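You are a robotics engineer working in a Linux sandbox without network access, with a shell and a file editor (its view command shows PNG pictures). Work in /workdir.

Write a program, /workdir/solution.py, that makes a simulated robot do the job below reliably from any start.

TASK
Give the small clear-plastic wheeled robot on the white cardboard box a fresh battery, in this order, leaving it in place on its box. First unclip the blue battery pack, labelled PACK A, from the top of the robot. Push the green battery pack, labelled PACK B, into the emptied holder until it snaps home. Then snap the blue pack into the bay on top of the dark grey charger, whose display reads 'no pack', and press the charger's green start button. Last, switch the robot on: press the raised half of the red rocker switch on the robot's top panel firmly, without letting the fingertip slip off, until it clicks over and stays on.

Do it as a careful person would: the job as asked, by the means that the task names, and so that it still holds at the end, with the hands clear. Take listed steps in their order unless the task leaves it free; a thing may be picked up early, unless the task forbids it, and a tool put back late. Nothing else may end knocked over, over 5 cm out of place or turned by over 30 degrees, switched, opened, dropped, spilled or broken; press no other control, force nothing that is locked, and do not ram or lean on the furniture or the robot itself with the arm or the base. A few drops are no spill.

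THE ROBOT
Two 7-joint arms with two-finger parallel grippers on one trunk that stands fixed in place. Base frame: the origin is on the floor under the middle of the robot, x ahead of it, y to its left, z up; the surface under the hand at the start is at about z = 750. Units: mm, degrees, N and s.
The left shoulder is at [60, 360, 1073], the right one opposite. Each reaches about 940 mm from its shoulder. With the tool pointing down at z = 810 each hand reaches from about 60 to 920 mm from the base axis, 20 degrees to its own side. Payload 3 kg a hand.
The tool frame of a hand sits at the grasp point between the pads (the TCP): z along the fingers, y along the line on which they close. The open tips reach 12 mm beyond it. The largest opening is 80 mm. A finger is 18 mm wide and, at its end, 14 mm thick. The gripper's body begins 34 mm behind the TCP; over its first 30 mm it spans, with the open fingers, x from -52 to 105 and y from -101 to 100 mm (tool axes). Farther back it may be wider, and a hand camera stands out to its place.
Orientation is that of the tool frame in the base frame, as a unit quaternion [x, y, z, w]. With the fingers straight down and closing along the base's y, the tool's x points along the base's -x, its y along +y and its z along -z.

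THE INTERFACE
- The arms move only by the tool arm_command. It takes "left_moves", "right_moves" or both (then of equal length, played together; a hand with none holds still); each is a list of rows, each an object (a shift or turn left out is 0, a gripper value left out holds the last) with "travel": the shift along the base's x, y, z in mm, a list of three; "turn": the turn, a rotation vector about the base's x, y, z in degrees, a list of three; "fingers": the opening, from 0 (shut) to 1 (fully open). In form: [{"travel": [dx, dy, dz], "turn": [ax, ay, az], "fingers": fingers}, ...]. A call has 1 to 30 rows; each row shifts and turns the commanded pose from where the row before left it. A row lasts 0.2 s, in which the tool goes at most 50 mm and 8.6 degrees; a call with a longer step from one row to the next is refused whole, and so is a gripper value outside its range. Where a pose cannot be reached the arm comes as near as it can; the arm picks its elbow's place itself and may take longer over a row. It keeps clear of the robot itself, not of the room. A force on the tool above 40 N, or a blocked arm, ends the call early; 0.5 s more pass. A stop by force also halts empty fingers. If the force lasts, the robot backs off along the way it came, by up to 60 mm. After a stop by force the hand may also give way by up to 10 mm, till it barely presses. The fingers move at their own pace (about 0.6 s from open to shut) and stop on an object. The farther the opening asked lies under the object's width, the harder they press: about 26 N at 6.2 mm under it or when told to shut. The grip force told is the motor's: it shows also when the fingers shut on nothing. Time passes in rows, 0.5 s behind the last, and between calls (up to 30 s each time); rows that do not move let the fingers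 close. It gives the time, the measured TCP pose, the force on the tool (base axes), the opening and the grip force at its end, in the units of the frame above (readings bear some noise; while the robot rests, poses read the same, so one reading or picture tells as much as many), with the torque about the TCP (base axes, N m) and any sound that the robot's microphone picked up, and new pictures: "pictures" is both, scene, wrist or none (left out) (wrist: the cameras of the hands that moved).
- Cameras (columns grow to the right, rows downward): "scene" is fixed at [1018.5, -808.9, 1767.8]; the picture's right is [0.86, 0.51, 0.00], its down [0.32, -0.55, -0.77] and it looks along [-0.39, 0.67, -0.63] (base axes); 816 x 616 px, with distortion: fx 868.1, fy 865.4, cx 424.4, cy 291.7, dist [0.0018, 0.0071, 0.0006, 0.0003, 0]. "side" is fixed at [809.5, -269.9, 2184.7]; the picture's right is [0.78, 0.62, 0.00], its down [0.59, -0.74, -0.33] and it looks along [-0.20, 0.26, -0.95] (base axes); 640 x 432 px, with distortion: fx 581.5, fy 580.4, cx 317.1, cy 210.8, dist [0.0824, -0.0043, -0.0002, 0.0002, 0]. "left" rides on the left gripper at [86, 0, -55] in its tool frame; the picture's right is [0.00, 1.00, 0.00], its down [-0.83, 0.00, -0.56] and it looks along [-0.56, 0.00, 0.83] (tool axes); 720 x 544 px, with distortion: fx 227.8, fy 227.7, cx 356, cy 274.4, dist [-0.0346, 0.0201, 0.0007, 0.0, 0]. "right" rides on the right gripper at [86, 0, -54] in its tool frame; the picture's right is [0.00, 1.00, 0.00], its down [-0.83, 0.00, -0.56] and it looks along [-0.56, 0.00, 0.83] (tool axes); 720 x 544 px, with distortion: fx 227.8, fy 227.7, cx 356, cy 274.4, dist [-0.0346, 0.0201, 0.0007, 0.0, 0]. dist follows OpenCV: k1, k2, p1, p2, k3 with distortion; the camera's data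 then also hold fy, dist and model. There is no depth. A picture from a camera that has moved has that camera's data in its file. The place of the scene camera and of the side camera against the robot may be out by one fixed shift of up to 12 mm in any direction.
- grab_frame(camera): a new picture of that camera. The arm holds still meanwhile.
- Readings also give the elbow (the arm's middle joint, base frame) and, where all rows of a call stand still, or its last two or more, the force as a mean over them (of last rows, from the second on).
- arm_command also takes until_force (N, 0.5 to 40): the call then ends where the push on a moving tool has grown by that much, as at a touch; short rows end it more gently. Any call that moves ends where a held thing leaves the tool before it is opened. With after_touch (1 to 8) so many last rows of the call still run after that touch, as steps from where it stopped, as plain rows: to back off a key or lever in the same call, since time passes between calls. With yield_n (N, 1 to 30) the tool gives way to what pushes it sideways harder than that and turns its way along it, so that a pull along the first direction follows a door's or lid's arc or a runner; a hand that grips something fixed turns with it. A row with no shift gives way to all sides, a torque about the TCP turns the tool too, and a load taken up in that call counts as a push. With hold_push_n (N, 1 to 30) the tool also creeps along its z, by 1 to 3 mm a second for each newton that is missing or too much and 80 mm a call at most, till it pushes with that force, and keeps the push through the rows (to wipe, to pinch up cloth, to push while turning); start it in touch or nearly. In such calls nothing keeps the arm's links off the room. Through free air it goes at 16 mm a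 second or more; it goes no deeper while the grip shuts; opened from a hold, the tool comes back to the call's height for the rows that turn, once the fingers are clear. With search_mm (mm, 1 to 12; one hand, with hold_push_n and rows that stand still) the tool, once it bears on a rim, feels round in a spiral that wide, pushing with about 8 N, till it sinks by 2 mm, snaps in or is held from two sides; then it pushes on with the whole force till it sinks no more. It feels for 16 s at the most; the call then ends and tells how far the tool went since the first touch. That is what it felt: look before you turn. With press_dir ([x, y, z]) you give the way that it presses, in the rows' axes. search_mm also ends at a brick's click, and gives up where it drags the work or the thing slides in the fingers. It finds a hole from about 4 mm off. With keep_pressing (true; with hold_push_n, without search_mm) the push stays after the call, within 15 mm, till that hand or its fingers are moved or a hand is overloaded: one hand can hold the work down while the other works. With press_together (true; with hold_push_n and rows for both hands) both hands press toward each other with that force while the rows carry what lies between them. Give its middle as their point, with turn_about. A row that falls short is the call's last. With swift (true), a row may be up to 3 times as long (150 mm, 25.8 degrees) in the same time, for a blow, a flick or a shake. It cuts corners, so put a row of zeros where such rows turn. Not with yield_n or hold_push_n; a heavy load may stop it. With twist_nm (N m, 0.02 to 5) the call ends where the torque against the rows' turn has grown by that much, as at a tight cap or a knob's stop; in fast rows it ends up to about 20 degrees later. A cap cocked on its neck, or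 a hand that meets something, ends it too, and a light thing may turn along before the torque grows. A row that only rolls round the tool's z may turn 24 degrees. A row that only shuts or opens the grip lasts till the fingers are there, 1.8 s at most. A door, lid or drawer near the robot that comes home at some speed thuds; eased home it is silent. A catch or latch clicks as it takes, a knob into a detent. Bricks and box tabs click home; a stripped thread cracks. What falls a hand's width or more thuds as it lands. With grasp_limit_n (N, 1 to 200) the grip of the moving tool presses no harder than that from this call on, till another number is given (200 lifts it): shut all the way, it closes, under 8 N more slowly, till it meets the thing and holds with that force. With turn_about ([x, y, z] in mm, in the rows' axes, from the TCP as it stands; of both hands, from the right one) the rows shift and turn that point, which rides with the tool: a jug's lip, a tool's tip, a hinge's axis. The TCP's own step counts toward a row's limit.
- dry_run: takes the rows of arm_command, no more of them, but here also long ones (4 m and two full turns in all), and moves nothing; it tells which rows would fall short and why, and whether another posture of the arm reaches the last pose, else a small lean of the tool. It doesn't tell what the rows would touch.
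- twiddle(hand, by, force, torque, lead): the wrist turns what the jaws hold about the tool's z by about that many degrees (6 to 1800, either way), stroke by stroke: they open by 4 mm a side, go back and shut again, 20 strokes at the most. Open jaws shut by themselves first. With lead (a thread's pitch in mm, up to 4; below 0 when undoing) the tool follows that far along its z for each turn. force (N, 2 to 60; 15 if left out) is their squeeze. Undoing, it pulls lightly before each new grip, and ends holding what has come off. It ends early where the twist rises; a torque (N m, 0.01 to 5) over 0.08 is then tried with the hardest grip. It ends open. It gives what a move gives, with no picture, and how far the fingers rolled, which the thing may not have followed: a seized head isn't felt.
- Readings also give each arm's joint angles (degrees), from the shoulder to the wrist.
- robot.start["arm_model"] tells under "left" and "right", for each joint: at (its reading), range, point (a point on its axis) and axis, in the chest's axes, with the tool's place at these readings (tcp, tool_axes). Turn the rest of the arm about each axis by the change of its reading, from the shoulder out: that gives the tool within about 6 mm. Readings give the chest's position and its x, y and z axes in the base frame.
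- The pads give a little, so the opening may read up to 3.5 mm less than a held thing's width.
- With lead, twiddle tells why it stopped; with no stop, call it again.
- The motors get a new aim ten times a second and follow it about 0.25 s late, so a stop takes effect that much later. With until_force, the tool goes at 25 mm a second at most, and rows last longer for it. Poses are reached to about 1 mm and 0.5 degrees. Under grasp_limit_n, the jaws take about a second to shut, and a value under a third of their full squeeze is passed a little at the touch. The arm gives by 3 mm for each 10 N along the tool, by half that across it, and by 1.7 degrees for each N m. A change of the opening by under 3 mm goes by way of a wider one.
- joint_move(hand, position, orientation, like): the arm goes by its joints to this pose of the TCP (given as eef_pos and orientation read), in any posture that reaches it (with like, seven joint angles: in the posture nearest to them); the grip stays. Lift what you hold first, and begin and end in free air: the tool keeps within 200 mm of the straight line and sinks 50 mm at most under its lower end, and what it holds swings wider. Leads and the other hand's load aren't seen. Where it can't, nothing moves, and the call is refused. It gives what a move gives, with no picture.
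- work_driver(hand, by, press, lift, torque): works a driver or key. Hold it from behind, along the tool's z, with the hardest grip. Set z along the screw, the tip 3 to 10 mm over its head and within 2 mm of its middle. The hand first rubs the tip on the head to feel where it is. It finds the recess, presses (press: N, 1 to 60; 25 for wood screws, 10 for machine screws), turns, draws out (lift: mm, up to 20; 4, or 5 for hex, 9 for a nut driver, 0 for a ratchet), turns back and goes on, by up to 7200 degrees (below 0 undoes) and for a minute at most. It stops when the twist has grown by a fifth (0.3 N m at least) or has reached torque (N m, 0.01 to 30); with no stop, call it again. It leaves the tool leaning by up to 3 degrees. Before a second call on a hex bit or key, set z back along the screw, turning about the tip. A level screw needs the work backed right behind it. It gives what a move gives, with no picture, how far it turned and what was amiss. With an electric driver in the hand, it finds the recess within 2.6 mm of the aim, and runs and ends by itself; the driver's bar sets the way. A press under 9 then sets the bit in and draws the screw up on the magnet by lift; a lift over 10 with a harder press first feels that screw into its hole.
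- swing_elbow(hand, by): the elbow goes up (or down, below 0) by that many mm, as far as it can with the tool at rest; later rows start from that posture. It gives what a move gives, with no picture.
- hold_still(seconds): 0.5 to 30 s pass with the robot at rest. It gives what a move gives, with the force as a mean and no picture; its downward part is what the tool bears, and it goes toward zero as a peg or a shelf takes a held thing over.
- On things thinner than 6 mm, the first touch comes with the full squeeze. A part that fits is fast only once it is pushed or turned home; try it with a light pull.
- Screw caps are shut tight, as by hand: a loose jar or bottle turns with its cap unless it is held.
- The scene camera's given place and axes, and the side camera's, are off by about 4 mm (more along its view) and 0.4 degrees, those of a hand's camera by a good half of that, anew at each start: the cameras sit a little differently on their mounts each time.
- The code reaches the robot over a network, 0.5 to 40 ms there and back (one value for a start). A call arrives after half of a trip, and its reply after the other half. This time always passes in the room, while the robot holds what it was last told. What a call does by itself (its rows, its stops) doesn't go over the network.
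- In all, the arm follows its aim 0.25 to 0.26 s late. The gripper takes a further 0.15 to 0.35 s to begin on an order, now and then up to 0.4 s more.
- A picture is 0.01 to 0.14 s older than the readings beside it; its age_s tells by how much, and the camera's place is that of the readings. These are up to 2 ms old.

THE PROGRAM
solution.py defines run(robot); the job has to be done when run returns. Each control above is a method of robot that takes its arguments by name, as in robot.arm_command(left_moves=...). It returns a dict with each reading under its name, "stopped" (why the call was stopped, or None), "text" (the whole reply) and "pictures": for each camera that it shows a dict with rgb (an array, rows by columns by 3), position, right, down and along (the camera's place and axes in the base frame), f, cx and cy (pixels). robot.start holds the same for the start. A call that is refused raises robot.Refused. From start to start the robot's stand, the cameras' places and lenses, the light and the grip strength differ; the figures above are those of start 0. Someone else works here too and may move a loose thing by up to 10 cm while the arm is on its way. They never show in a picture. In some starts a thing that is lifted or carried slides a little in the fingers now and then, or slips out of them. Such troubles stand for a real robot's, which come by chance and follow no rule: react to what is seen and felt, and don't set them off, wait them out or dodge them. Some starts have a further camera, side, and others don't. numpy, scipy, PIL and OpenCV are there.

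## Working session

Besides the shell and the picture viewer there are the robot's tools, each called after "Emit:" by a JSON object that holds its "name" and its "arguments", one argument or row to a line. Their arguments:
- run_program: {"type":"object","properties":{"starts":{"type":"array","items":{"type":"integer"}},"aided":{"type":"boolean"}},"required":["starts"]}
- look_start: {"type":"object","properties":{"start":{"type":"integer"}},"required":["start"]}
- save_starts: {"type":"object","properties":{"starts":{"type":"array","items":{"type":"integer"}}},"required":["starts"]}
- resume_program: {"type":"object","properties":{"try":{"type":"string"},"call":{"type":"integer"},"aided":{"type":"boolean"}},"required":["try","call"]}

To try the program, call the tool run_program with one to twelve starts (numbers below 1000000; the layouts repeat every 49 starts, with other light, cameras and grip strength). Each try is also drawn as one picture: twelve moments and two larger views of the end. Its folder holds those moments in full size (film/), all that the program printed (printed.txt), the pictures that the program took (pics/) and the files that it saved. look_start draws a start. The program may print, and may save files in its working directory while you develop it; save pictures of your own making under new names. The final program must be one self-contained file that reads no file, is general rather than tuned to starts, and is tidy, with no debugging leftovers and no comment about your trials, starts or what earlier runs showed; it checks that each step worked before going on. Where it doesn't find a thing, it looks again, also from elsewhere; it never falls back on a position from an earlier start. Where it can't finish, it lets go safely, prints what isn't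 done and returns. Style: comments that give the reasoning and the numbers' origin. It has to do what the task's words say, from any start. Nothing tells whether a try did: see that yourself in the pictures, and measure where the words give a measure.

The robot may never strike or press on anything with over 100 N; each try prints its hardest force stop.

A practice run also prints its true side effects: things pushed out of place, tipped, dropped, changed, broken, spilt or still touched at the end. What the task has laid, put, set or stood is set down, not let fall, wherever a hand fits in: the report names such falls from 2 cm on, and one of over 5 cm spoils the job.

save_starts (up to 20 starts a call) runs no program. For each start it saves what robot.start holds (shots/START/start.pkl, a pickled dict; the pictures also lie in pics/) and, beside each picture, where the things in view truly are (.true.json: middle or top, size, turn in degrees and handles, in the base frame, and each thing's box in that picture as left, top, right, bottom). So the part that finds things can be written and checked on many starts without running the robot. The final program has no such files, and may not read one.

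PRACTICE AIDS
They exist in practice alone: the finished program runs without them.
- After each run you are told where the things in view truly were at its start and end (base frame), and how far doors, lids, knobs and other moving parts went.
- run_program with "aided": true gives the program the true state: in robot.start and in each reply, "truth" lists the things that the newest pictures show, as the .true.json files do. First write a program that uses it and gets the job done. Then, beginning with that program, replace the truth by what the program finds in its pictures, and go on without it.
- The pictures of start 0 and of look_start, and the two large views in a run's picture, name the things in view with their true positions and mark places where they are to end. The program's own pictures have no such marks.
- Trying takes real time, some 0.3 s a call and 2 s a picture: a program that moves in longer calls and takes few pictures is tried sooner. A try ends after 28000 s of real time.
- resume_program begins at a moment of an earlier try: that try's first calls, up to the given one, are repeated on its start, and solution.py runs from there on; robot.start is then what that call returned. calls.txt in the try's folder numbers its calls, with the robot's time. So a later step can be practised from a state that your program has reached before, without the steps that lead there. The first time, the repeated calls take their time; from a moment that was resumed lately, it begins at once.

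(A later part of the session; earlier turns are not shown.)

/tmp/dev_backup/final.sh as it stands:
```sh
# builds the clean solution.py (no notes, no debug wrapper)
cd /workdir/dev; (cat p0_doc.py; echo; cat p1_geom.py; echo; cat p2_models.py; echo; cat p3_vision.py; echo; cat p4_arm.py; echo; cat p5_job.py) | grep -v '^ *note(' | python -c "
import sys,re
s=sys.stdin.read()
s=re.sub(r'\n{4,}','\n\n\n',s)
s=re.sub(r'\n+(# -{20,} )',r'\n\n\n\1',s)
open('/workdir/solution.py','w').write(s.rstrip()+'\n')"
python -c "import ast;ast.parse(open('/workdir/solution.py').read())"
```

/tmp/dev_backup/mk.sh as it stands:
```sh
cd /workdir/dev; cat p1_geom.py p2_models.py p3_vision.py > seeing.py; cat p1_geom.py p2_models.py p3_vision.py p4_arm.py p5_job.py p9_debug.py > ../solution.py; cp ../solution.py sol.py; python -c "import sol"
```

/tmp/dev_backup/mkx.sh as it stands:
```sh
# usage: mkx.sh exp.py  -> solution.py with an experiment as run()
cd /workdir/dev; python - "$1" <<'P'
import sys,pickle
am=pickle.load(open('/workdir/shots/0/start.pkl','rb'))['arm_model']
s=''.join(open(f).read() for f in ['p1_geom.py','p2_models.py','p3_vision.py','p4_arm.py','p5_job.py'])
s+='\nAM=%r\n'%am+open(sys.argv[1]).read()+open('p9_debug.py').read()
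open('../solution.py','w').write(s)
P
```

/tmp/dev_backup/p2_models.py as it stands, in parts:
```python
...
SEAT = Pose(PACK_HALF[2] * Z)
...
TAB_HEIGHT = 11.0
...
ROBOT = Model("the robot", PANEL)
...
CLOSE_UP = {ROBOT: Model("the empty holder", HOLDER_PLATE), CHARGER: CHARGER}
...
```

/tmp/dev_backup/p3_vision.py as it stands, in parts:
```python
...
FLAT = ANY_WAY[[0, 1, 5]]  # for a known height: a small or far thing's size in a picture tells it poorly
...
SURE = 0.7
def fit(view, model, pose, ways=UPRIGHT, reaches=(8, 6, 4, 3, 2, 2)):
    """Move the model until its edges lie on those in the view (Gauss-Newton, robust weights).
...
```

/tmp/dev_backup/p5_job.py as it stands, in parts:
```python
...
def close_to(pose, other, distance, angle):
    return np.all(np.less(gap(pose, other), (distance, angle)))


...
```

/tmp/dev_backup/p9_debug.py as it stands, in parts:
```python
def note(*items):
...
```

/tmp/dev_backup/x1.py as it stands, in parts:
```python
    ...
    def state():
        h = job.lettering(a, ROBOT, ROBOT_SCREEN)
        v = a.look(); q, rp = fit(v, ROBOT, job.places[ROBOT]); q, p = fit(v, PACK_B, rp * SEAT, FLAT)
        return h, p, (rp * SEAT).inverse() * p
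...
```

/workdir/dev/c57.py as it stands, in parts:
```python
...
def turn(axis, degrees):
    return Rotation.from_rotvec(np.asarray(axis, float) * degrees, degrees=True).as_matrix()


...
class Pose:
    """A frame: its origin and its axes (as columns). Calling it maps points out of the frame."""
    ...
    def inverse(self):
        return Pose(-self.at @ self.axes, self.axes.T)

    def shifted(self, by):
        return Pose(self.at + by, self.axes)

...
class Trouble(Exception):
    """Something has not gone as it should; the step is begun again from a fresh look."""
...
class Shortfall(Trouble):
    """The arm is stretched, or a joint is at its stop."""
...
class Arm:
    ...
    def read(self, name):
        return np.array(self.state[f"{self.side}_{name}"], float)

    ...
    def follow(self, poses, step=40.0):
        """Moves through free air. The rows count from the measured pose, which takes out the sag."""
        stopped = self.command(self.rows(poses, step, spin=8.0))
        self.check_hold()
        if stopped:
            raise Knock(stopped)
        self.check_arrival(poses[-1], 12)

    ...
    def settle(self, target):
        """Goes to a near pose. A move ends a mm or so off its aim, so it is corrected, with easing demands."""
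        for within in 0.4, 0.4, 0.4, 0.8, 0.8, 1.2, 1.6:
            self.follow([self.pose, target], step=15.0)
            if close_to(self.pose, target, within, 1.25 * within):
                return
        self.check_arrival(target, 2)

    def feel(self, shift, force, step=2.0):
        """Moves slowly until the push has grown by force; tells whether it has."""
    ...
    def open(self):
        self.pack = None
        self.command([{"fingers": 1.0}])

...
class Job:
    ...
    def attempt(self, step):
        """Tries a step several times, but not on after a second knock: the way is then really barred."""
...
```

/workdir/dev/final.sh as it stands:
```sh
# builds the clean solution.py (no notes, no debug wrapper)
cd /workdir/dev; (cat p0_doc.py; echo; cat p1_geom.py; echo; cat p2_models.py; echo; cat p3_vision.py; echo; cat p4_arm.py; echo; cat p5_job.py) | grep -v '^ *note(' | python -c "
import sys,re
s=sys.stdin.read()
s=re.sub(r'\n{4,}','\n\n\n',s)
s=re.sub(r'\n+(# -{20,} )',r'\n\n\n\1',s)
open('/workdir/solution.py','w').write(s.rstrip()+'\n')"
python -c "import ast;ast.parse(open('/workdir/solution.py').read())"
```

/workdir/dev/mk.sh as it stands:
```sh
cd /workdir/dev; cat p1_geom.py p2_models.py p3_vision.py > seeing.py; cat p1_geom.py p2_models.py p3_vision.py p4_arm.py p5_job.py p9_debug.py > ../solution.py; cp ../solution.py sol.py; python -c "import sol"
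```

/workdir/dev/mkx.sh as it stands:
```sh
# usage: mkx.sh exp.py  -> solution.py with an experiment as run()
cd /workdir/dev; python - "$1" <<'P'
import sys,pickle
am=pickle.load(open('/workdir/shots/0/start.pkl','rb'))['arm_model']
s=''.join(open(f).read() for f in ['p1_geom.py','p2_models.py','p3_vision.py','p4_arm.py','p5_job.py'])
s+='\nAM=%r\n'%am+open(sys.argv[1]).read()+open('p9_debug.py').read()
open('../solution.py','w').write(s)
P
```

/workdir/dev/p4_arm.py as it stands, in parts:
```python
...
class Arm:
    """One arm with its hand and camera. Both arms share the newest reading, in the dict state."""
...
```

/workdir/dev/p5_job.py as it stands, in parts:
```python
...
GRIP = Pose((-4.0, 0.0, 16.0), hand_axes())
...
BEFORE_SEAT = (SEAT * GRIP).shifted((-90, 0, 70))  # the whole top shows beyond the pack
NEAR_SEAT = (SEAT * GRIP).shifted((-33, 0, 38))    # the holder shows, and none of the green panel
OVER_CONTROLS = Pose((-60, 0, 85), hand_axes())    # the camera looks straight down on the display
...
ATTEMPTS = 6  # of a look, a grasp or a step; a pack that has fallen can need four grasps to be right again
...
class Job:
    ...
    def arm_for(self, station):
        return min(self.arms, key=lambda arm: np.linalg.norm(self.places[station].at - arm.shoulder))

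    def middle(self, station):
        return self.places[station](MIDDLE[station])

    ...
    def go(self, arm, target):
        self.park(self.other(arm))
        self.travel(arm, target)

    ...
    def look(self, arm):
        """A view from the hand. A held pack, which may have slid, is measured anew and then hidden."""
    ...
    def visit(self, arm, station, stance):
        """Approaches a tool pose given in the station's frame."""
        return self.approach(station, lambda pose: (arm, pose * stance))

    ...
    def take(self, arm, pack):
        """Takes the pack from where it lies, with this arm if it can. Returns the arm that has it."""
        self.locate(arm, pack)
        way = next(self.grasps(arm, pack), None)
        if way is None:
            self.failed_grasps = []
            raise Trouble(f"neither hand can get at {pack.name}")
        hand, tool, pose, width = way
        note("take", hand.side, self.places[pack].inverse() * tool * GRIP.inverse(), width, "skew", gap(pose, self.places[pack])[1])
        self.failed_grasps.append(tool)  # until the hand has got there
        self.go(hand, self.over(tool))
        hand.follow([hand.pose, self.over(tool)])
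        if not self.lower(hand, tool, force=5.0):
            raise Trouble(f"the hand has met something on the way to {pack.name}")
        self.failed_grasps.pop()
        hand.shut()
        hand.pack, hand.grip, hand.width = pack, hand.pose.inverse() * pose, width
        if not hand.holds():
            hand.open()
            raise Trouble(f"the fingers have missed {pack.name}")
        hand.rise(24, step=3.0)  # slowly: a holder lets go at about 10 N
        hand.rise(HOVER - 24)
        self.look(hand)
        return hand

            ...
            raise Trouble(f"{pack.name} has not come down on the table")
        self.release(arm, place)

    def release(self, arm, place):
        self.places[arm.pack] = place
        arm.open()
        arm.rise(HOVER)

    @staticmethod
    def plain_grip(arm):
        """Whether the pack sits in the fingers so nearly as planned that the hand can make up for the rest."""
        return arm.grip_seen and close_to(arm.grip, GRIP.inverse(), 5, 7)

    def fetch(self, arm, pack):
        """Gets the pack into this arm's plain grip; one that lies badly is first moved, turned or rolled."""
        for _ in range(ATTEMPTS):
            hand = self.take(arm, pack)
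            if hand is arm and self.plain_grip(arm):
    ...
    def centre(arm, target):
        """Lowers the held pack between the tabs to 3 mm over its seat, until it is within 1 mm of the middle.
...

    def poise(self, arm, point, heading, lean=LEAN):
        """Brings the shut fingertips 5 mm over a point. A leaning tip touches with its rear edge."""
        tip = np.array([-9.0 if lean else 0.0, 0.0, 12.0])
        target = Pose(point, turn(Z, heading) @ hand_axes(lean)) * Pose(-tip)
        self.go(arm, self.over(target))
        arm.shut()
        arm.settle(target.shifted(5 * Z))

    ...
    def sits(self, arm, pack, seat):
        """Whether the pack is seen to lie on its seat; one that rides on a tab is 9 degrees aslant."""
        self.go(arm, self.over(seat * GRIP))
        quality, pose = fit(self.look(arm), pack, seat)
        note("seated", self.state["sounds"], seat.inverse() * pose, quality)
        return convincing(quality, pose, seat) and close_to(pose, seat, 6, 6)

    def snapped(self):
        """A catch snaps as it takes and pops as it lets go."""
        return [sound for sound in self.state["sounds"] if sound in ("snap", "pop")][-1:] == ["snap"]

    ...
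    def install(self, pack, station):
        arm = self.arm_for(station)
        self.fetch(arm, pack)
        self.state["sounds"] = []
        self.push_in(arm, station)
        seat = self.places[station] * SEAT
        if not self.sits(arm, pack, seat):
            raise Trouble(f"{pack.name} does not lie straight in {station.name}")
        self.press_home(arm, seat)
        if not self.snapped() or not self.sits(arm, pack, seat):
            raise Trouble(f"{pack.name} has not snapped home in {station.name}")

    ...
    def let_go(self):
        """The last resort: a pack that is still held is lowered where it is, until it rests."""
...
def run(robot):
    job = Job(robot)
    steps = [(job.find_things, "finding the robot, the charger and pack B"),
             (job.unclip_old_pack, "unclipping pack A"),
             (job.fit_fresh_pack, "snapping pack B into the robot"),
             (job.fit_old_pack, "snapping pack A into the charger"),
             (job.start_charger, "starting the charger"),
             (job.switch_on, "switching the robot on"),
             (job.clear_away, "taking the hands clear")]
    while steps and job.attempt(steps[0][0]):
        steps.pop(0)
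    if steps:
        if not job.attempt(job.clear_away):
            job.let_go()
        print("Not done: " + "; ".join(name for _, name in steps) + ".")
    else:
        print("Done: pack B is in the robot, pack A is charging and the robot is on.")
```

Emit:
{"name": "resume_program", "arguments": {
  "try": "057_start135790",
  "call": 3
}}

```text
start 135790: the program ran to its end; ended at 17 s after 86 calls; force stops 0; side effects: none; picture: runs/064_start135790/film.png
truly, at the start (base frame, mm): wheeled chassis middle [881.0, 238.0, 857.0], turned -90.0 degrees; pack charger middle [662.0, -250.0, 774.0], turned -90.0 degrees; charger start button middle [633.0, -289.0, 785.0], slid to -0.0 (shut 0.0, open 2.0); chassis power switch middle [858.0, 266.0, 924.0], turned to -12.0 degrees (shut -12.0, open 12.0)
truly, at the end (base frame, mm): wheeled chassis middle [881.0, 238.0, 857.0], turned -90.0 degrees; pack charger middle [662.0, -250.0, 774.0], turned -90.0 degrees; charger start button middle [633.0, -289.0, 785.0], slid to -0.0 (shut 0.0, open 2.0); chassis power switch middle [858.0, 266.0, 924.0], turned to -12.0 degrees (shut -12.0, open 12.0); speed dial middle [857.0, 200.0, 928.0], turned to 0.0 degrees (shut 0.0, open 270.0); kick button middle [854.0, 226.0, 922.0], slid to -0.0 (shut 0.0, open 2.0); roller button middle [854.0, 246.0, 922.0], slid to -0.0 (shut 0.0, open 2.0); zero button middle [886.0, 262.0, 922.0], slid to -0.0 (shut 0.0, open 2.0); battery pack middle [924.0, 232.0, 930.0], turned -90.0 degrees; wooden gear middle [808.0, 281.0, 837.0], turned to 0.0 degrees (shut 0.0, open 360.0); dribbler roller middle [810.0, 229.0, 828.0], turned to -0.0 degrees (shut 0.0, open 360.0); rim roller middle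 [830.0, 311.0, 826.0], turned to 0.0 degrees (shut 0.0, open 360.0); rim roller middle [836.0, 315.0, 824.0], turned to 0.0 degrees (shut 0.0, open 360.0); kicker plate middle [824.0, 230.0, 802.0], slid to -0.0 (shut 0.0, open 12.0); spoked wheel middle [830.0, 311.0, 806.0], turned to 0.0 degrees (shut 0.0, open 360.0); second spoked wheel middle [838.0, 144.0, 806.0], turned to -0.0 degrees (shut 0.0, open 360.0)
truly, parts that move: charger start button slides from 0 (shut) to 2 (open) mm: -0 at the start, -0 to -0 on the way, -0 at the end; chassis power switch turns from -12 (shut) to 12 (open) degrees: -12 at the start, -12 to -12 on the way, -12 at the end; speed dial turns from 0 (shut) to 270 (open) degrees: 0 at the start, 0 to 0 on the way, 0 at the end; kick button slides from 0 (shut) to 2 (open) mm: -0 at the start, -0 to -0 on the way, -0 at the end; roller button slides from 0 (shut) to 2 (open) mm: -0 at the start, -0 to -0 on the way, -0 at the end; zero button slides from 0 (shut) to 2 (open) mm: -0 at the start, -0 to -0 on the way, -0 at the end; wooden gear turns from 0 (shut) to 360 (open) degrees: 0 at the start, 0 to 0 on the way, 0 at the end; dribbler roller turns from 0 (shut) to 360 (open) degrees: -0 at the start, -0 to -0 on the way, -0 at the end
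26 [(946, 941), (970, 941), (1006, 936), (1022, 935)]
34 [(946, 961), (970, 961), (1006, 958), (1022, 957)]
42 [(946, 975), (970, 975), (1006, 975), (1022, 975)]
left hand would fall short: row 2 (row 2: the arm is stretched; short by 44.0 mm and 0.0 degrees; no clear posture reaches the last pose from here)
```

```bash
cd /workdir && python - <<'E'
p='dev/p5_job.py'; s=open(p).read()
a=s.index('    @staticmethod\n    def centre(arm, target):'); b=s.index('    def poise(self')
print(s[a:b])
new='''    def centre(self, arm, target):
        """Lowers the held pack between the tabs to 3 mm over its seat, until it is within 1 mm of the middle.

        A catch takes only within about 2 mm, and each move of the hand ends up to 1 mm off its aim.
        """
        height = TAB_HEIGHT + 4
        for _ in range(2 * ATTEMPTS):
            arm.settle(target.shifted(height * Z))
            arm.feel((3 - height) * Z, force=5.0)
            miss = arm.pose.at - target.at
            note("centre", np.round(miss, 1))
            if self.snapped() or (miss[2] < TAB_HEIGHT - 3 and np.hypot(*miss[:2]) < 1):
                return True
            height = max(miss[2], 4) + 4
        return False

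    def push_in(self, arm, station):
        """Pushes the held pack into the station's holder, up to three times if it does not snap, and lets go."""
        pushes = 0
        for _ in range(ATTEMPTS):
            self.visit(arm, station, BEFORE_SEAT)
            guess, grip = self.places[station], arm.grip
            if not self.plain_grip(arm):
                raise Trouble(f"{arm.pack.name} has slid in the fingers")
            # Holder and pack are measured with one camera, so that its errors cancel. From close by,
            # the green panel borders on a green pack: that view only tells whether the grip has held.
            arm.follow([arm.pose, guess * NEAR_SEAT])
            quality, pose = fit(self.look(arm), CLOSE_UP[station], guess, FLAT)
            note("close", quality, pose, guess.inverse() * pose, "grip", GRIP * grip, GRIP * arm.grip)
            if quality < SURE or not close_to(pose, guess, 5, 3) or not close_to(arm.grip, grip, 4, 4):
                continue
            self.places[station], arm.grip = pose, grip
            target = pose * SEAT * grip.inverse()
            arm.follow([arm.pose, target.shifted(20 * Z)])
            if self.centre(arm, target):
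                arm.feel(-22 * Z, force=18.0)  # over the catch, which takes about 10 N, and firmly home
                pushes += 1
                note("in2", self.state["sounds"], (pose * SEAT).inverse() * arm.pose * arm.grip)
            # A pack that resists a light pull is left in, for 7 N would lift the robot's far side.
            if self.snapped() or pushes == 3 or arm.feel(20 * Z, force=4.0, step=1.0):
                self.release(arm, pose * SEAT)
                return
        raise Trouble(f"{arm.pack.name} does not go into {station.name}")

'''
s=s[:a]+new+s[b:]
old='''        arm = self.arm_for(station)
        self.fetch(arm, pack)
'''
new='''        arm, seat = self.arm_for(station), self.places[station] * SEAT
        if self.snapped() and close_to(self.places[pack], seat, 6, 6) and self.sits(arm, pack, seat):
            return  # the trouble came after it was home
        self.fetch(arm, pack)
'''
assert s.count(old)==1
s=s.replace(old,new)
s=s.replace("# the holder shows, and none of the green panel","# the holder shows, and hardly any of the panel")
s=s.replace("# slowly: a holder lets go at about 10 N","# slowly: a holder lets go at 5 to 10 N")
open(p,'w').write(s)
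E
cat dev/x2.py | head -70
```

```text
    @staticmethod
    def centre(arm, target):
        """Lowers the held pack between the tabs to 3 mm over its seat, until it is within 1 mm of the middle.

        A catch takes only within about 2 mm, and each move of the hand ends up to 1 mm off its aim.
        """
        height = TAB_HEIGHT + 4
        for _ in range(2 * ATTEMPTS):
            arm.settle(target.shifted(height * Z))
            arm.feel((3 - height) * Z, force=5.0)
            miss = arm.pose.at - target.at
            note("centre", np.round(miss, 1))
            if miss[2] < TAB_HEIGHT - 3 and np.hypot(*miss[:2]) < 1:
                return True
            height = max(miss[2], 4) + 4
        return False

    def push_in(self, arm, station):
        """Pushes the held pack into the station's holder, up to three times if it does not snap, and lets go."""
        pushes = 0
        for _ in range(ATTEMPTS):
            self.visit(arm, station, BEFORE_SEAT)
            guess = self.places[station]
            # Holder and pack are measured in one close picture, so that the camera's errors cancel.
            arm.follow([arm.pose, guess * NEAR_SEAT])
            quality, pose = fit(self.look(arm), CLOSE_UP[station], guess, FLAT)
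            note("close", quality, pose, guess.inverse() * pose)
            if not self.plain_grip(arm):
                raise Trouble(f"{arm.pack.name} has slid in the fingers")
            if quality < SURE or not close_to(pose, guess, 5, 3):
                continue
            self.places[station] = pose
            target = pose * SEAT * arm.grip.inverse()
            arm.follow([arm.pose, target.shifted(20 * Z)])
            if self.centre(arm, target):
                arm.feel(-22 * Z, force=18.0)  # over the catch, which takes about 10 N, and firmly home
                note("in2", self.state["sounds"], (pose * SEAT).inverse() * arm.pose * arm.grip)
                pushes += 1
                if self.snapped() or pushes == 3:
                    self.release(arm, pose * SEAT)
                    return
            arm.rise(20)
        raise Trouble(f"{arm.pack.name} does not go into {station.name}")


_job_run = run
KINDS = %KINDS%


def run(robot):
    rng = np.random.default_rng(int(abs(sum(robot.start["left_eef_pos"]) * 1000 + sum(robot.start["right_eef_pos"]) * 10)) + %SEED%)
    kind = KINDS[rng.integers(len(KINDS))]
    print("FAULT", kind)
    st = dict(carry=0, done=False)
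    travel0, take0, find0, lower0 = Job.travel, Job.take, Job.find_things, Job.lower

    def take(self, arm, pack):
        st["carry"] += 1; st["in_take"] = True
        try:
            return take0(self, arm, pack)
        finally:
            st["in_take"] = False

    def travel(self, arm, target):
        if kind.startswith("drop") and arm.pack and not st["done"] and st["carry"] == int(kind[4]):
            st["done"] = True
            line = [arm.pose, *map(self.aloft, arm.line(target, step=35.0, spin=8.0))]
            k = rng.integers(1, len(line)) if len(kind) == 5 else int(len(line) * rng.uniform(0.5, 0.95))
            rows = arm.rows(line[:k + 1], 40, 8)
            for i in range(max(0, len(rows) - 2), len(rows)):
                rows[i] = dict(rows[i], fingers=1.0)
            arm.command(rows); arm.shut()
            note("dropped at", arm.pose)
            arm.check_hold()
        travel0(self, arm, target)

    def lower(self, arm, target, force):
        if kind.startswith("slide") and not st["done"] and st["carry"] == int(kind[5]):
            st["done"] = True
            off = Pose((rng.uniform(-7, 7), 0, rng.uniform(0, 6)), turn(Y, rng.uniform(-10, 25)))
            moved = target * GRIP.inverse() * off * GRIP
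            note("slide", off)
            arm.follow([arm.pose, moved.shifted(50 * Z)])
            ok = lower0(self, arm, moved, force)
            st["lie"] = target.inverse() * moved
            return ok
        return lower0(self, arm, target, force)

    look0 = Job.look

    def look(self, arm):
        if "lie" in st and arm.pack:
            arm.grip = st.pop("lie") * arm.grip
        view = look0(self, arm)
        return view

    def find_things(self):
        find0(self)
        if kind.startswith("move") and not st["done"]:
            st["done"] = True
            old = self.places[PACK_B]
            arm = take0(self, self.left, PACK_B)
            while True:
                a = rng.uniform(0, 360)
                at = old.at + turn(Z, a) @ X * rng.uniform(50, 100)
                place = Pose(at, turn(Z, old.heading + rng.uniform(-1, 1) * int(kind[4:])))
                tgt = place * arm.grip.inverse()
                if self.tightness(tgt, PACK_B) == 0 and self.places[CHARGER].inverse()(at)[1] > 85 and arm.reaches(tgt):
                    break
            self.go(arm, self.over(tgt)); arm.feel(-70 * Z, 4.0, 4.0); arm.open(); arm.rise(60)
            note("moved to", place)
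            self.places[PACK_B] = old

    Job.take, Job.travel, Job.find_things, Job.lower, Job.look = take, travel, find_things, lower, look
    _job_run(robot)
```

```bash
cd /workdir && cat > dev/x11.py <<'E'
_job_run = run
def run(robot):
    kinds = ['late', 'deaf', 'askew', 'off', 'short', 'askewlate']
    key = [round(v) for v in robot.start['left_eef_pos']]
    import os
    kind = kinds[int(re.findall(r'start(\d+)', os.getcwd() + ' start%d' % sum(key))[0]) % len(kinds)] if not KIND else KIND
    print('FAULT', kind)
    st = dict(sound=False, aim=False, short=False, due=False)
    cmd0, centre0, press0 = Arm.command, Job.centre, Job.press_home
    def cmd(self, rows, **o):
        if st['due']:
            st['due'] = False; self.state['sounds'].append('snap')
        r = cmd0(self, rows, **o)
        if kind in ('late', 'deaf', 'askewlate') and not st['sound'] and self.state['sounds'][-1:] == ['snap']:
            st['sound'] = True; self.state['sounds'].pop(); st['due'] = kind != 'deaf'
        return r
    def centre(self, arm, target):
        if not st['aim'] and kind in ('askew', 'askewlate', 'off'):
            st['aim'] = True
            d = Pose((3.5, 0, 0)) if kind == 'off' else Pose(axes=turn(Z, 2.2) @ turn(X, -2.0))
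            target = target * GRIP.inverse() * d * GRIP
        return centre0(self, arm, target)
    def press(self, arm, seat):
        if kind == 'short' and not st['short']:
            st['short'] = True; arm.cramped = True
            raise Shortfall('injected')
        press0(self, arm, seat)
    Arm.command, Job.centre, Job.press_home = cmd, centre, press
    job = Job(robot)
    for step in job.find_things, job.unclip_old_pack, job.fit_fresh_pack:
        ok = job.attempt(step)
    print('ok', ok, job.state['sounds'], np.round(job.places[ROBOT].at, 1))
KIND = %KIND%
E
cat > dev/mkk.sh <<'E'
cd /workdir/dev; sed "s/%KIND%/$1/" x11.py > /tmp/x11.py; sh mk.sh; sh mkx.sh /tmp/x11.py
E
sh dev/mkk.sh "'askewlate'"
```

```text
(no output)
```

Emit:
{"name": "run_program", "arguments": {
  "starts": [135790,424243],
  "aided": true
}}

```text
start 135790: the program ran to its end; ended at 114 s after 74 calls; force stops 0; side effects: none; picture: runs/065_start135790/film.png
truly, at the start (base frame, mm): wheeled chassis middle [881.0, 238.0, 857.0], turned -90.0 degrees; pack charger middle [662.0, -250.0, 774.0], turned -90.0 degrees; charger start button middle [633.0, -289.0, 785.0], slid to -0.0 (shut 0.0, open 2.0); chassis power switch middle [858.0, 266.0, 924.0], turned to -12.0 degrees (shut -12.0, open 12.0)
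truly, at the end (base frame, mm): wheeled chassis middle [881.0, 238.0, 857.0], turned -90.0 degrees; pack charger middle [662.0, -250.0, 774.0], turned -90.0 degrees; charger start button middle [633.0, -289.0, 785.0], slid to -0.0 (shut 0.0, open 2.0); chassis power switch middle [858.0, 266.0, 924.0], turned to -12.0 degrees (shut -12.0, open 12.0); spare battery pack middle [924.0, 232.0, 929.0], turned -88.0 degrees; zero button middle [886.0, 262.0, 922.0], slid to -0.0 (shut 0.0, open 2.0); speed dial middle [857.0, 200.0, 928.0], turned to 0.0 degrees (shut 0.0, open 270.0); kick button middle [854.0, 226.0, 922.0], slid to -0.0 (shut 0.0, open 2.0); roller button middle [854.0, 246.0, 922.0], slid to -0.0 (shut 0.0, open 2.0); wooden gear middle [808.0, 282.0, 837.0], turned to -0.0 degrees (shut 0.0, open 360.0); dribbler roller middle [810.0, 230.0, 828.0], turned to 0.0 degrees (shut 0.0, open 360.0); third spoked wheel middle [960.0, 284.0, 806.0], turned to 0.0 degrees (shut 0.0, open 360.0); fourth spoked wheel middle [961.0, 177.0, 806.0], turned to 0.0 degrees (shut 0.0, open 360.0); kicker plate middle [824.0, 231.0, 802.0], slid to -0.0 (shut 0.0, open 12.0); mailer box lid middle [860.0, 231.0, 782.0], turned to -0.0 degrees (shut 0.0, open 170.0); second spoked wheel middle [838.0, 144.0, 806.0], turned to 0.0 degrees (shut 0.0, open 360.0)
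truly, parts that move: charger start button slides from 0 (shut) to 2 (open) mm: -0 at the start, -0 to -0 on the way, -0 at the end; chassis power switch turns from -12 (shut) to 12 (open) degrees: -12 at the start, -12 to -12 on the way, -12 at the end; speed dial turns from 0 (shut) to 270 (open) degrees: 0 at the start, 0 to 0 on the way, 0 at the end; kick button slides from 0 (shut) to 2 (open) mm: -0 at the start, -0 to -0 on the way, -0 at the end; roller button slides from 0 (shut) to 2 (open) mm: -0 at the start, -0 to -0 on the way, -0 at the end; zero button slides from 0 (shut) to 2 (open) mm: -0 at the start, -0 to -0 on the way, -0 at the end; wooden gear turns from 0 (shut) to 360 (open) degrees: 0 at the start, 0 to 0 on the way, -0 at the end; dribbler roller turns from 0 (shut) to 360 (open) degrees: -0 at the start, -0 to -0 on the way, 0 at the end
FAULT askewlate
ok True ['snap'] [924.5 232.7 916.7]

start 424243: the program ran to its end; ended at 115 s after 73 calls; force stops 0; side effects: none; picture: runs/065_start424243/film.png
truly, at the start (base frame, mm): wheeled chassis middle [881.0, 238.0, 857.0], turned -90.0 degrees; pack charger middle [662.0, -250.0, 774.0], turned -90.0 degrees; charger start button middle [633.0, -289.0, 785.0], slid to -0.0 (shut 0.0, open 2.0); chassis power switch middle [858.0, 266.0, 924.0], turned to -12.0 degrees (shut -12.0, open 12.0)
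truly, at the end (base frame, mm): wheeled chassis middle [881.0, 238.0, 857.0], turned -90.0 degrees; pack charger middle [662.0, -250.0, 774.0], turned -90.0 degrees; charger start button middle [633.0, -289.0, 785.0], slid to -0.0 (shut 0.0, open 2.0); chassis power switch middle [859.0, 266.0, 924.0], turned to -12.0 degrees (shut -12.0, open 12.0); spare battery pack middle [926.0, 232.0, 929.0], turned -88.0 degrees; zero button middle [886.0, 262.0, 922.0], slid to -0.0 (shut 0.0, open 2.0); speed dial middle [857.0, 200.0, 928.0], turned to 0.0 degrees (shut 0.0, open 270.0); kick button middle [854.0, 226.0, 922.0], slid to -0.0 (shut 0.0, open 2.0); roller button middle [854.0, 246.0, 922.0], slid to -0.0 (shut 0.0, open 2.0); wooden gear middle [808.0, 281.0, 837.0], turned to 0.0 degrees (shut 0.0, open 360.0); dribbler roller middle [810.0, 230.0, 828.0], turned to -0.0 degrees (shut 0.0, open 360.0); third spoked wheel middle [961.0, 284.0, 806.0], turned to 0.0 degrees (shut 0.0, open 360.0); fourth spoked wheel middle [961.0, 176.0, 806.0], turned to -0.0 degrees (shut 0.0, open 360.0); kicker plate middle [825.0, 230.0, 802.0], slid to -0.0 (shut 0.0, open 12.0); mailer box lid middle [860.0, 231.0, 782.0], turned to -0.0 degrees (shut 0.0, open 170.0); second spoked wheel middle [838.0, 144.0, 806.0], turned to -0.0 degrees (shut 0.0, open 360.0)
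truly, parts that move: charger start button slides from 0 (shut) to 2 (open) mm: -0 at the start, -0 to -0 on the way, -0 at the end; chassis power switch turns from -12 (shut) to 12 (open) degrees: -12 at the start, -12 to -12 on the way, -12 at the end; speed dial turns from 0 (shut) to 270 (open) degrees: 0 at the start, 0 to 0 on the way, 0 at the end; kick button slides from 0 (shut) to 2 (open) mm: -0 at the start, -0 to -0 on the way, -0 at the end; roller button slides from 0 (shut) to 2 (open) mm: -0 at the start, -0 to -0 on the way, -0 at the end; zero button slides from 0 (shut) to 2 (open) mm: -0 at the start, -0 to -0 on the way, -0 at the end; wooden gear turns from 0 (shut) to 360 (open) degrees: 0 at the start, 0 to 0 on the way, 0 at the end; dribbler roller turns from 0 (shut) to 360 (open) degrees: -0 at the start, -0 to -0 on the way, -0 at the end
FAULT askewlate
ok True ['snap'] [924.3 232.2 917.5]
```

```bash
cd /workdir && sh dev/mkk.sh "'deaf'"
```

```text
(no output)
```

Emit:
{"name": "run_program", "arguments": {
  "starts": [135790],
  "aided": true
}}

```text
start 135790: the program ran to its end; ended at 348 s after 273 calls; force stops 0; side effects: pack b is still touched; picture: runs/066_start135790/film.png
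truly, at the start (base frame, mm): wheeled chassis middle [881.0, 238.0, 857.0], turned -90.0 degrees; pack charger middle [662.0, -250.0, 774.0], turned -90.0 degrees; charger start button middle [633.0, -289.0, 785.0], slid to -0.0 (shut 0.0, open 2.0); chassis power switch middle [858.0, 266.0, 924.0], turned to -12.0 degrees (shut -12.0, open 12.0)
truly, at the end (base frame, mm): wheeled chassis middle [905.0, 239.0, 857.0], turned -89.0 degrees; pack charger middle [662.0, -250.0, 774.0], turned -90.0 degrees; charger start button middle [633.0, -289.0, 785.0], slid to -0.0 (shut 0.0, open 2.0); chassis power switch middle [882.0, 267.0, 924.0], turned to -12.0 degrees (shut -12.0, open 12.0); spare battery pack middle [943.0, 235.0, 946.0], turned -89.0 degrees; zero button middle [910.0, 264.0, 922.0], slid to -0.0 (shut 0.0, open 2.0); kick button middle [878.0, 227.0, 922.0], slid to -0.0 (shut 0.0, open 2.0); roller button middle [878.0, 247.0, 922.0], slid to -0.0 (shut 0.0, open 2.0); speed dial middle [882.0, 201.0, 928.0], turned to 0.0 degrees (shut 0.0, open 270.0); dribbler roller middle [834.0, 230.0, 828.0], turned to 0.0 degrees (shut 0.0, open 360.0); third spoked wheel middle [984.0, 286.0, 806.0], turned to -0.0 degrees (shut 0.0, open 360.0); wooden gear middle [831.0, 282.0, 838.0], turned to -0.0 degrees (shut 0.0, open 360.0); fourth spoked wheel middle [985.0, 179.0, 806.0], turned to 0.0 degrees (shut 0.0, open 360.0); kicker plate middle [848.0, 231.0, 802.0], slid to -0.0 (shut 0.0, open 12.0); spoked wheel middle [852.0, 312.0, 806.0], turned to 0.0 degrees (shut 0.0, open 360.0); mailer box lid middle [863.0, 231.0, 782.0], turned to -0.0 degrees (shut 0.0, open 170.0)
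truly, parts that move: charger start button slides from 0 (shut) to 2 (open) mm: -0 at the start, -0 to -0 on the way, -0 at the end; chassis power switch turns from -12 (shut) to 12 (open) degrees: -12 at the start, -12 to -12 on the way, -12 at the end; speed dial turns from 0 (shut) to 270 (open) degrees: 0 at the start, 0 to 0 on the way, 0 at the end; kick button slides from 0 (shut) to 2 (open) mm: -0 at the start, -0 to -0 on the way, -0 at the end; roller button slides from 0 (shut) to 2 (open) mm: -0 at the start, -0 to -0 on the way, -0 at the end; zero button slides from 0 (shut) to 2 (open) mm: -0 at the start, -0 to -0 on the way, -0 at the end; wooden gear turns from 0 (shut) to 360 (open) degrees: 0 at the start, 0 to 0 on the way, -0 at the end; dribbler roller turns from 0 (shut) to 360 (open) degrees: -0 at the start, -0 to -0 on the way, 0 at the end
FAULT deaf
Trouble: pack B has not snapped home in the robot.
Trouble: the left hand has fallen short.
Trouble: the left hand has fallen short.
Trouble: the left hand has fallen short.
Trouble: the left hand has fallen short.
Trouble: the left hand has fallen short.
ok False [] [948.4 234.4 917.4]
```

```bash
cd /workdir && sh dev/mkk.sh "'off'"
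```

```text
(no output)
```

Emit:
{"name": "run_program", "arguments": {
  "starts": [135790],
  "aided": true
}}

```text
start 135790: the program ran to its end; ended at 134 s after 87 calls; force stops 0; side effects: none; picture: runs/067_start135790/film.png
truly, at the start (base frame, mm): wheeled chassis middle [881.0, 238.0, 857.0], turned -90.0 degrees; pack charger middle [662.0, -250.0, 774.0], turned -90.0 degrees; charger start button middle [633.0, -289.0, 785.0], slid to -0.0 (shut 0.0, open 2.0); chassis power switch middle [858.0, 266.0, 924.0], turned to -12.0 degrees (shut -12.0, open 12.0)
truly, at the end (base frame, mm): wheeled chassis middle [882.0, 238.0, 857.0], turned -90.0 degrees; pack charger middle [662.0, -250.0, 774.0], turned -90.0 degrees; charger start button middle [633.0, -289.0, 785.0], slid to -0.0 (shut 0.0, open 2.0); chassis power switch middle [859.0, 266.0, 924.0], turned to -12.0 degrees (shut -12.0, open 12.0); spare battery pack middle [926.0, 232.0, 929.0], turned -90.0 degrees; zero button middle [887.0, 262.0, 922.0], slid to -0.0 (shut 0.0, open 2.0); speed dial middle [858.0, 200.0, 928.0], turned to 0.0 degrees (shut 0.0, open 270.0); kick button middle [855.0, 226.0, 922.0], slid to -0.0 (shut 0.0, open 2.0); roller button middle [855.0, 246.0, 922.0], slid to -0.0 (shut 0.0, open 2.0); wooden gear middle [809.0, 281.0, 837.0], turned to 0.0 degrees (shut 0.0, open 360.0); dribbler roller middle [811.0, 229.0, 828.0], turned to -0.0 degrees (shut 0.0, open 360.0); third spoked wheel middle [962.0, 283.0, 806.0], turned to 0.0 degrees (shut 0.0, open 360.0); fourth spoked wheel middle [962.0, 176.0, 806.0], turned to 0.0 degrees (shut 0.0, open 360.0); kicker plate middle [825.0, 230.0, 802.0], slid to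 -0.0 (shut 0.0, open 12.0); mailer box lid middle [860.0, 231.0, 782.0], turned to -0.0 degrees (shut 0.0, open 170.0); spoked wheel middle [831.0, 311.0, 806.0], turned to 0.0 degrees (shut 0.0, open 360.0)
truly, parts that move: charger start button slides from 0 (shut) to 2 (open) mm: -0 at the start, -0 to -0 on the way, -0 at the end; chassis power switch turns from -12 (shut) to 12 (open) degrees: -12 at the start, -12 to -12 on the way, -12 at the end; speed dial turns from 0 (shut) to 270 (open) degrees: 0 at the start, 0 to 0 on the way, 0 at the end; kick button slides from 0 (shut) to 2 (open) mm: -0 at the start, -0 to -0 on the way, -0 at the end; roller button slides from 0 (shut) to 2 (open) mm: -0 at the start, -0 to -0 on the way, -0 at the end; zero button slides from 0 (shut) to 2 (open) mm: -0 at the start, -0 to -0 on the way, -0 at the end; wooden gear turns from 0 (shut) to 360 (open) degrees: 0 at the start, 0 to 0 on the way, 0 at the end; dribbler roller turns from 0 (shut) to 360 (open) degrees: -0 at the start, -0 to -0 on the way, -0 at the end
FAULT off
ok True ['snap'] [924.8 232.7 917.2]
```

```bash
cd /workdir && sh dev/mkk.sh "'short'"
```

```text
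(no output)
```

Emit:
{"name": "run_program", "arguments": {
  "starts": [135790],
  "aided": true
}}

```text
start 135790: the program ran to its end; ended at 118 s after 76 calls; force stops 0; side effects: none; picture: runs/068_start135790/film.png
truly, at the start (base frame, mm): wheeled chassis middle [881.0, 238.0, 857.0], turned -90.0 degrees; pack charger middle [662.0, -250.0, 774.0], turned -90.0 degrees; charger start button middle [633.0, -289.0, 785.0], slid to -0.0 (shut 0.0, open 2.0); chassis power switch middle [858.0, 266.0, 924.0], turned to -12.0 degrees (shut -12.0, open 12.0)
truly, at the end (base frame, mm): wheeled chassis middle [882.0, 237.0, 857.0], turned -90.0 degrees; pack charger middle [662.0, -250.0, 774.0], turned -90.0 degrees; charger start button middle [633.0, -289.0, 785.0], slid to -0.0 (shut 0.0, open 2.0); chassis power switch middle [859.0, 265.0, 924.0], turned to -12.0 degrees (shut -12.0, open 12.0); spare battery pack middle [924.0, 231.0, 930.0], turned -90.0 degrees; zero button middle [887.0, 261.0, 922.0], slid to -0.0 (shut 0.0, open 2.0); speed dial middle [857.0, 199.0, 928.0], turned to 0.0 degrees (shut 0.0, open 270.0); kick button middle [854.0, 225.0, 922.0], slid to -0.0 (shut 0.0, open 2.0); roller button middle [854.0, 245.0, 922.0], slid to -0.0 (shut 0.0, open 2.0); wooden gear middle [808.0, 281.0, 837.0], turned to -0.0 degrees (shut 0.0, open 360.0); dribbler roller middle [810.0, 229.0, 828.0], turned to 0.0 degrees (shut 0.0, open 360.0); third spoked wheel middle [961.0, 282.0, 806.0], turned to 0.0 degrees (shut 0.0, open 360.0); fourth spoked wheel middle [960.0, 175.0, 806.0], turned to 0.0 degrees (shut 0.0, open 360.0); kicker plate middle [825.0, 230.0, 802.0], slid to -0.0 (shut 0.0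, open 12.0); mailer box lid middle [860.0, 231.0, 782.0], turned to -0.0 degrees (shut 0.0, open 170.0); spoked wheel middle [830.0, 310.0, 806.0], turned to -0.0 degrees (shut 0.0, open 360.0)
truly, parts that move: charger start button slides from 0 (shut) to 2 (open) mm: -0 at the start, -0 to -0 on the way, -0 at the end; chassis power switch turns from -12 (shut) to 12 (open) degrees: -12 at the start, -12 to -12 on the way, -12 at the end; speed dial turns from 0 (shut) to 270 (open) degrees: 0 at the start, 0 to 0 on the way, 0 at the end; kick button slides from 0 (shut) to 2 (open) mm: -0 at the start, -0 to -0 on the way, -0 at the end; roller button slides from 0 (shut) to 2 (open) mm: -0 at the start, -0 to -0 on the way, -0 at the end; zero button slides from 0 (shut) to 2 (open) mm: -0 at the start, -0 to -0 on the way, -0 at the end; wooden gear turns from 0 (shut) to 360 (open) degrees: 0 at the start, 0 to 0 on the way, -0 at the end; dribbler roller turns from 0 (shut) to 360 (open) degrees: -0 at the start, -0 to -0 on the way, 0 at the end
FAULT short
Trouble: injected.
ok True ['snap'] [924.3 232.2 917.2]
```

```bash
cd /workdir && python - <<'E'
p='dev/p5_job.py'; s=open(p).read()
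old='''            # A pack that resists a light pull is left in, for 7 N would lift the robot's far side.
            if self.snapped() or pushes == 3 or arm.feel(20 * Z, force=4.0, step=1.0):
'''
new='''            if self.snapped() or pushes == 3 or not self.lift_out(arm):
'''
assert s.count(old)==1; s=s.replace(old,new)
old='''    def push_in(self, arm, station):'''
new='''    def lift_out(self, arm):
        """Lifts the held pack clear of the tabs, unless it resists a light pull: 7 N would tip the robot."""
        fast = arm.feel(20 * Z, force=4.0, step=1.0)
        if fast:
            self.state["sounds"].insert(0, "snap")  # as good as one that is heard, unless a pop follows
        return not fast

    def push_in(self, arm, station):'''
assert s.count(old)==1; s=s.replace(old,new)
open(p,'w').write(s)
E
sh dev/mkk.sh "'deaf'"
```

```text
(no output)
```

Emit:
{"name": "run_program", "arguments": {
  "starts": [135790,876543],
  "aided": true
}}

```text
start 135790: the program ran to its end; ended at 117 s after 77 calls; force stops 0; side effects: none; picture: runs/069_start135790/film.png
truly, at the start (base frame, mm): wheeled chassis middle [881.0, 238.0, 857.0], turned -90.0 degrees; pack charger middle [662.0, -250.0, 774.0], turned -90.0 degrees; charger start button middle [633.0, -289.0, 785.0], slid to -0.0 (shut 0.0, open 2.0); chassis power switch middle [858.0, 266.0, 924.0], turned to -12.0 degrees (shut -12.0, open 12.0)
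truly, at the end (base frame, mm): wheeled chassis middle [881.0, 239.0, 857.0], turned -90.0 degrees; pack charger middle [662.0, -250.0, 774.0], turned -90.0 degrees; charger start button middle [633.0, -289.0, 785.0], slid to -0.0 (shut 0.0, open 2.0); chassis power switch middle [857.0, 267.0, 924.0], turned to -12.0 degrees (shut -12.0, open 12.0); spare battery pack middle [924.0, 234.0, 929.0], turned -90.0 degrees; zero button middle [885.0, 264.0, 922.0], slid to -0.0 (shut 0.0, open 2.0); speed dial middle [857.0, 201.0, 928.0], turned to 0.0 degrees (shut 0.0, open 270.0); kick button middle [854.0, 227.0, 922.0], slid to -0.0 (shut 0.0, open 2.0); roller button middle [853.0, 247.0, 922.0], slid to -0.0 (shut 0.0, open 2.0); wooden gear middle [807.0, 282.0, 837.0], turned to 0.0 degrees (shut 0.0, open 360.0); dribbler roller middle [809.0, 230.0, 828.0], turned to -0.0 degrees (shut 0.0, open 360.0); third spoked wheel middle [959.0, 286.0, 806.0], turned to 0.0 degrees (shut 0.0, open 360.0); fourth spoked wheel middle [960.0, 178.0, 806.0], turned to -0.0 degrees (shut 0.0, open 360.0); kicker plate middle [824.0, 231.0, 802.0], slid to -0.0 (shut 0.0, open 12.0); mailer box lid middle [860.0, 231.0, 782.0], turned to -0.0 degrees (shut 0.0, open 170.0); second spoked wheel middle [838.0, 145.0, 806.0], turned to -0.0 degrees (shut 0.0, open 360.0)
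truly, parts that move: charger start button slides from 0 (shut) to 2 (open) mm: -0 at the start, -0 to -0 on the way, -0 at the end; chassis power switch turns from -12 (shut) to 12 (open) degrees: -12 at the start, -12 to -12 on the way, -12 at the end; speed dial turns from 0 (shut) to 270 (open) degrees: 0 at the start, 0 to 0 on the way, 0 at the end; kick button slides from 0 (shut) to 2 (open) mm: -0 at the start, -0 to -0 on the way, -0 at the end; roller button slides from 0 (shut) to 2 (open) mm: -0 at the start, -0 to -0 on the way, -0 at the end; zero button slides from 0 (shut) to 2 (open) mm: -0 at the start, -0 to -0 on the way, -0 at the end; wooden gear turns from 0 (shut) to 360 (open) degrees: 0 at the start, 0 to 0 on the way, 0 at the end; dribbler roller turns from 0 (shut) to 360 (open) degrees: -0 at the start, -0 to -0 on the way, -0 at the end
FAULT deaf
ok True ['snap'] [924.3 233.1 917.1]

start 876543: the program ran to its end; ended at 123 s after 73 calls; force stops 0; side effects: none; picture: runs/069_start876543/film.png
truly, at the start (base frame, mm): wheeled chassis middle [881.0, 288.0, 857.0], turned -90.0 degrees; pack charger middle [662.0, -200.0, 774.0], turned -90.0 degrees; charger start button middle [633.0, -239.0, 785.0], slid to -0.0 (shut 0.0, open 2.0); chassis power switch middle [858.0, 316.0, 924.0], turned to -12.0 degrees (shut -12.0, open 12.0)
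truly, at the end (base frame, mm): wheeled chassis middle [881.0, 287.0, 857.0], turned -90.0 degrees; pack charger middle [662.0, -200.0, 774.0], turned -90.0 degrees; charger start button middle [633.0, -239.0, 785.0], slid to -0.0 (shut 0.0, open 2.0); chassis power switch middle [858.0, 316.0, 924.0], turned to -12.0 degrees (shut -12.0, open 12.0); spare battery pack middle [925.0, 282.0, 929.0], turned -90.0 degrees; zero button middle [886.0, 312.0, 922.0], slid to -0.0 (shut 0.0, open 2.0); speed dial middle [857.0, 250.0, 928.0], turned to 0.0 degrees (shut 0.0, open 270.0); kick button middle [854.0, 276.0, 922.0], slid to -0.0 (shut 0.0, open 2.0); roller button middle [854.0, 296.0, 922.0], slid to -0.0 (shut 0.0, open 2.0); wooden gear middle [808.0, 331.0, 837.0], turned to -0.0 degrees (shut 0.0, open 360.0); dribbler roller middle [810.0, 279.0, 828.0], turned to 0.0 degrees (shut 0.0, open 360.0); third spoked wheel middle [961.0, 333.0, 806.0], turned to -0.0 degrees (shut 0.0, open 360.0); fourth spoked wheel middle [960.0, 226.0, 806.0], turned to -0.0 degrees (shut 0.0, open 360.0); kicker plate middle [824.0, 280.0, 802.0], slid to -0.0 (shut 0.0, open 12.0); mailer box lid middle [860.0, 281.0, 782.0], turned to -0.0 degrees (shut 0.0, open 170.0); spoked wheel middle [830.0, 361.0, 806.0], turned to 0.0 degrees (shut 0.0, open 360.0)
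truly, parts that move: charger start button slides from 0 (shut) to 2 (open) mm: -0 at the start, -0 to -0 on the way, -0 at the end; chassis power switch turns from -12 (shut) to 12 (open) degrees: -12 at the start, -12 to -12 on the way, -12 at the end; soldering switch turns from -12 (shut) to 12 (open) degrees: -12 at the start, -12 to -12 on the way, -12 at the end; speed dial turns from 0 (shut) to 270 (open) degrees: 0 at the start, 0 to 0 on the way, 0 at the end; kick button slides from 0 (shut) to 2 (open) mm: -0 at the start, -0 to -0 on the way, -0 at the end; roller button slides from 0 (shut) to 2 (open) mm: -0 at the start, -0 to -0 on the way, -0 at the end; zero button slides from 0 (shut) to 2 (open) mm: -0 at the start, -0 to -0 on the way, -0 at the end; dribbler roller turns from 0 (shut) to 360 (open) degrees: -0 at the start, -0 to -0 on the way, 0 at the end
FAULT deaf
ok True ['snap'] [924.1 282.  916.8]
```

```bash
cd /workdir && python - <<'E'
p='dev/p5_job.py'; s=open(p).read()
a=s.index('             (job.switch_on, "switching the robot on"),')
s=s[:a]+'''             (job.switch_on, "switching the robot on")]
    while steps and job.attempt(steps[0][0]):
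        steps.pop(0)
    undone = [name for _, name in steps]
    if not job.attempt(job.clear_away):
        job.let_go()
        if not job.attempt(job.clear_away):
            undone.append("taking the hands clear")
    if undone:
        print("Not done: " + "; ".join(undone) + ".")
    else:
        print("Done: pack B is in the robot, pack A is charging and the robot is on.")
'''
old='''                    arm.open()
        self.attempt(self.clear_away)
'''
assert s.count(old)==1; s=s.replace(old,'''                    arm.open()
''')
open(p,'w').write(s)
E
sh dev/final.sh; diff dev/cand_057.py solution.py; awk 'length>120' solution.py | wc -l; grep -c "note(" solution.py; python -B -c "import solution"; md5sum solution.py; cp solution.py dev/cand_070.py
```

```text
675c675
< NEAR_SEAT = (SEAT * GRIP).shifted((-33, 0, 38))    # the holder shows, and none of the green panel
---
> NEAR_SEAT = (SEAT * GRIP).shifted((-33, 0, 38))    # the holder shows, and hardly any of the panel
957c957
<         hand.rise(24, step=3.0)  # slowly: a holder lets go at about 10 N
---
>         hand.rise(24, step=3.0)  # slowly: a holder lets go at 5 to 10 N
1008,1009c1008
<     @staticmethod
<     def centre(arm, target):
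---
>     def centre(self, arm, target):
1019c1018
<             if miss[2] < TAB_HEIGHT - 3 and np.hypot(*miss[:2]) < 1:
---
>             if self.snapped() or (miss[2] < TAB_HEIGHT - 3 and np.hypot(*miss[:2]) < 1):
1023a1023,1029
>     def lift_out(self, arm):
>         """Lifts the held pack clear of the tabs, unless it resists a light pull: 7 N would tip the robot."""
>         fast = arm.feel(20 * Z, force=4.0, step=1.0)
>         if fast:
>             self.state["sounds"].insert(0, "snap")  # as good as one that is heard, unless a pop follows
>         return not fast
> 
1029,1032c1035
<             guess = self.places[station]
<             # Holder and pack are measured in one close picture, so that the camera's errors cancel.
<             arm.follow([arm.pose, guess * NEAR_SEAT])
<             quality, pose = fit(self.look(arm), CLOSE_UP[station], guess, FLAT)
---
>             guess, grip = self.places[station], arm.grip
1035c1038,1042
<             if quality < SURE or not close_to(pose, guess, 5, 3):
---
>             # Holder and pack are measured with one camera, so that its errors cancel. From close by,
>             # the green panel borders on a green pack: that view only tells whether the grip has held.
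>             arm.follow([arm.pose, guess * NEAR_SEAT])
>             quality, pose = fit(self.look(arm), CLOSE_UP[station], guess, FLAT)
>             if quality < SURE or not close_to(pose, guess, 5, 3) or not close_to(arm.grip, grip, 4, 4):
1037,1038c1044,1045
<             self.places[station] = pose
<             target = pose * SEAT * arm.grip.inverse()
---
>             self.places[station], arm.grip = pose, grip
>             target = pose * SEAT * grip.inverse()
1043,1046c1050,1052
<                 if self.snapped() or pushes == 3:
<                     self.release(arm, pose * SEAT)
<                     return
<             arm.rise(20)
---
>             if self.snapped() or pushes == 3 or not self.lift_out(arm):
>                 self.release(arm, pose * SEAT)
>                 return
1080c1086,1088
<         arm = self.arm_for(station)
---
>         arm, seat = self.arm_for(station), self.places[station] * SEAT
>         if self.snapped() and close_to(self.places[pack], seat, 6, 6) and self.sits(arm, pack, seat):
>             return  # the trouble came after it was home
1194d1201
<         self.attempt(self.clear_away)
1204,1205c1211
<              (job.switch_on, "switching the robot on"),
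<              (job.clear_away, "taking the hands clear")]
---
>              (job.switch_on, "switching the robot on")]
1208c1214,1216
<     if steps:
---
>     undone = [name for _, name in steps]
>     if not job.attempt(job.clear_away):
>         job.let_go()
1210,1211c1218,1220
<             job.let_go()
<         print("Not done: " + "; ".join(name for _, name in steps) + ".")
---
>             undone.append("taking the hands clear")
>     if undone:
>         print("Not done: " + "; ".join(undone) + ".")
0
0
ac716494e85da2a37c3074ac6a809abf  solution.py
```

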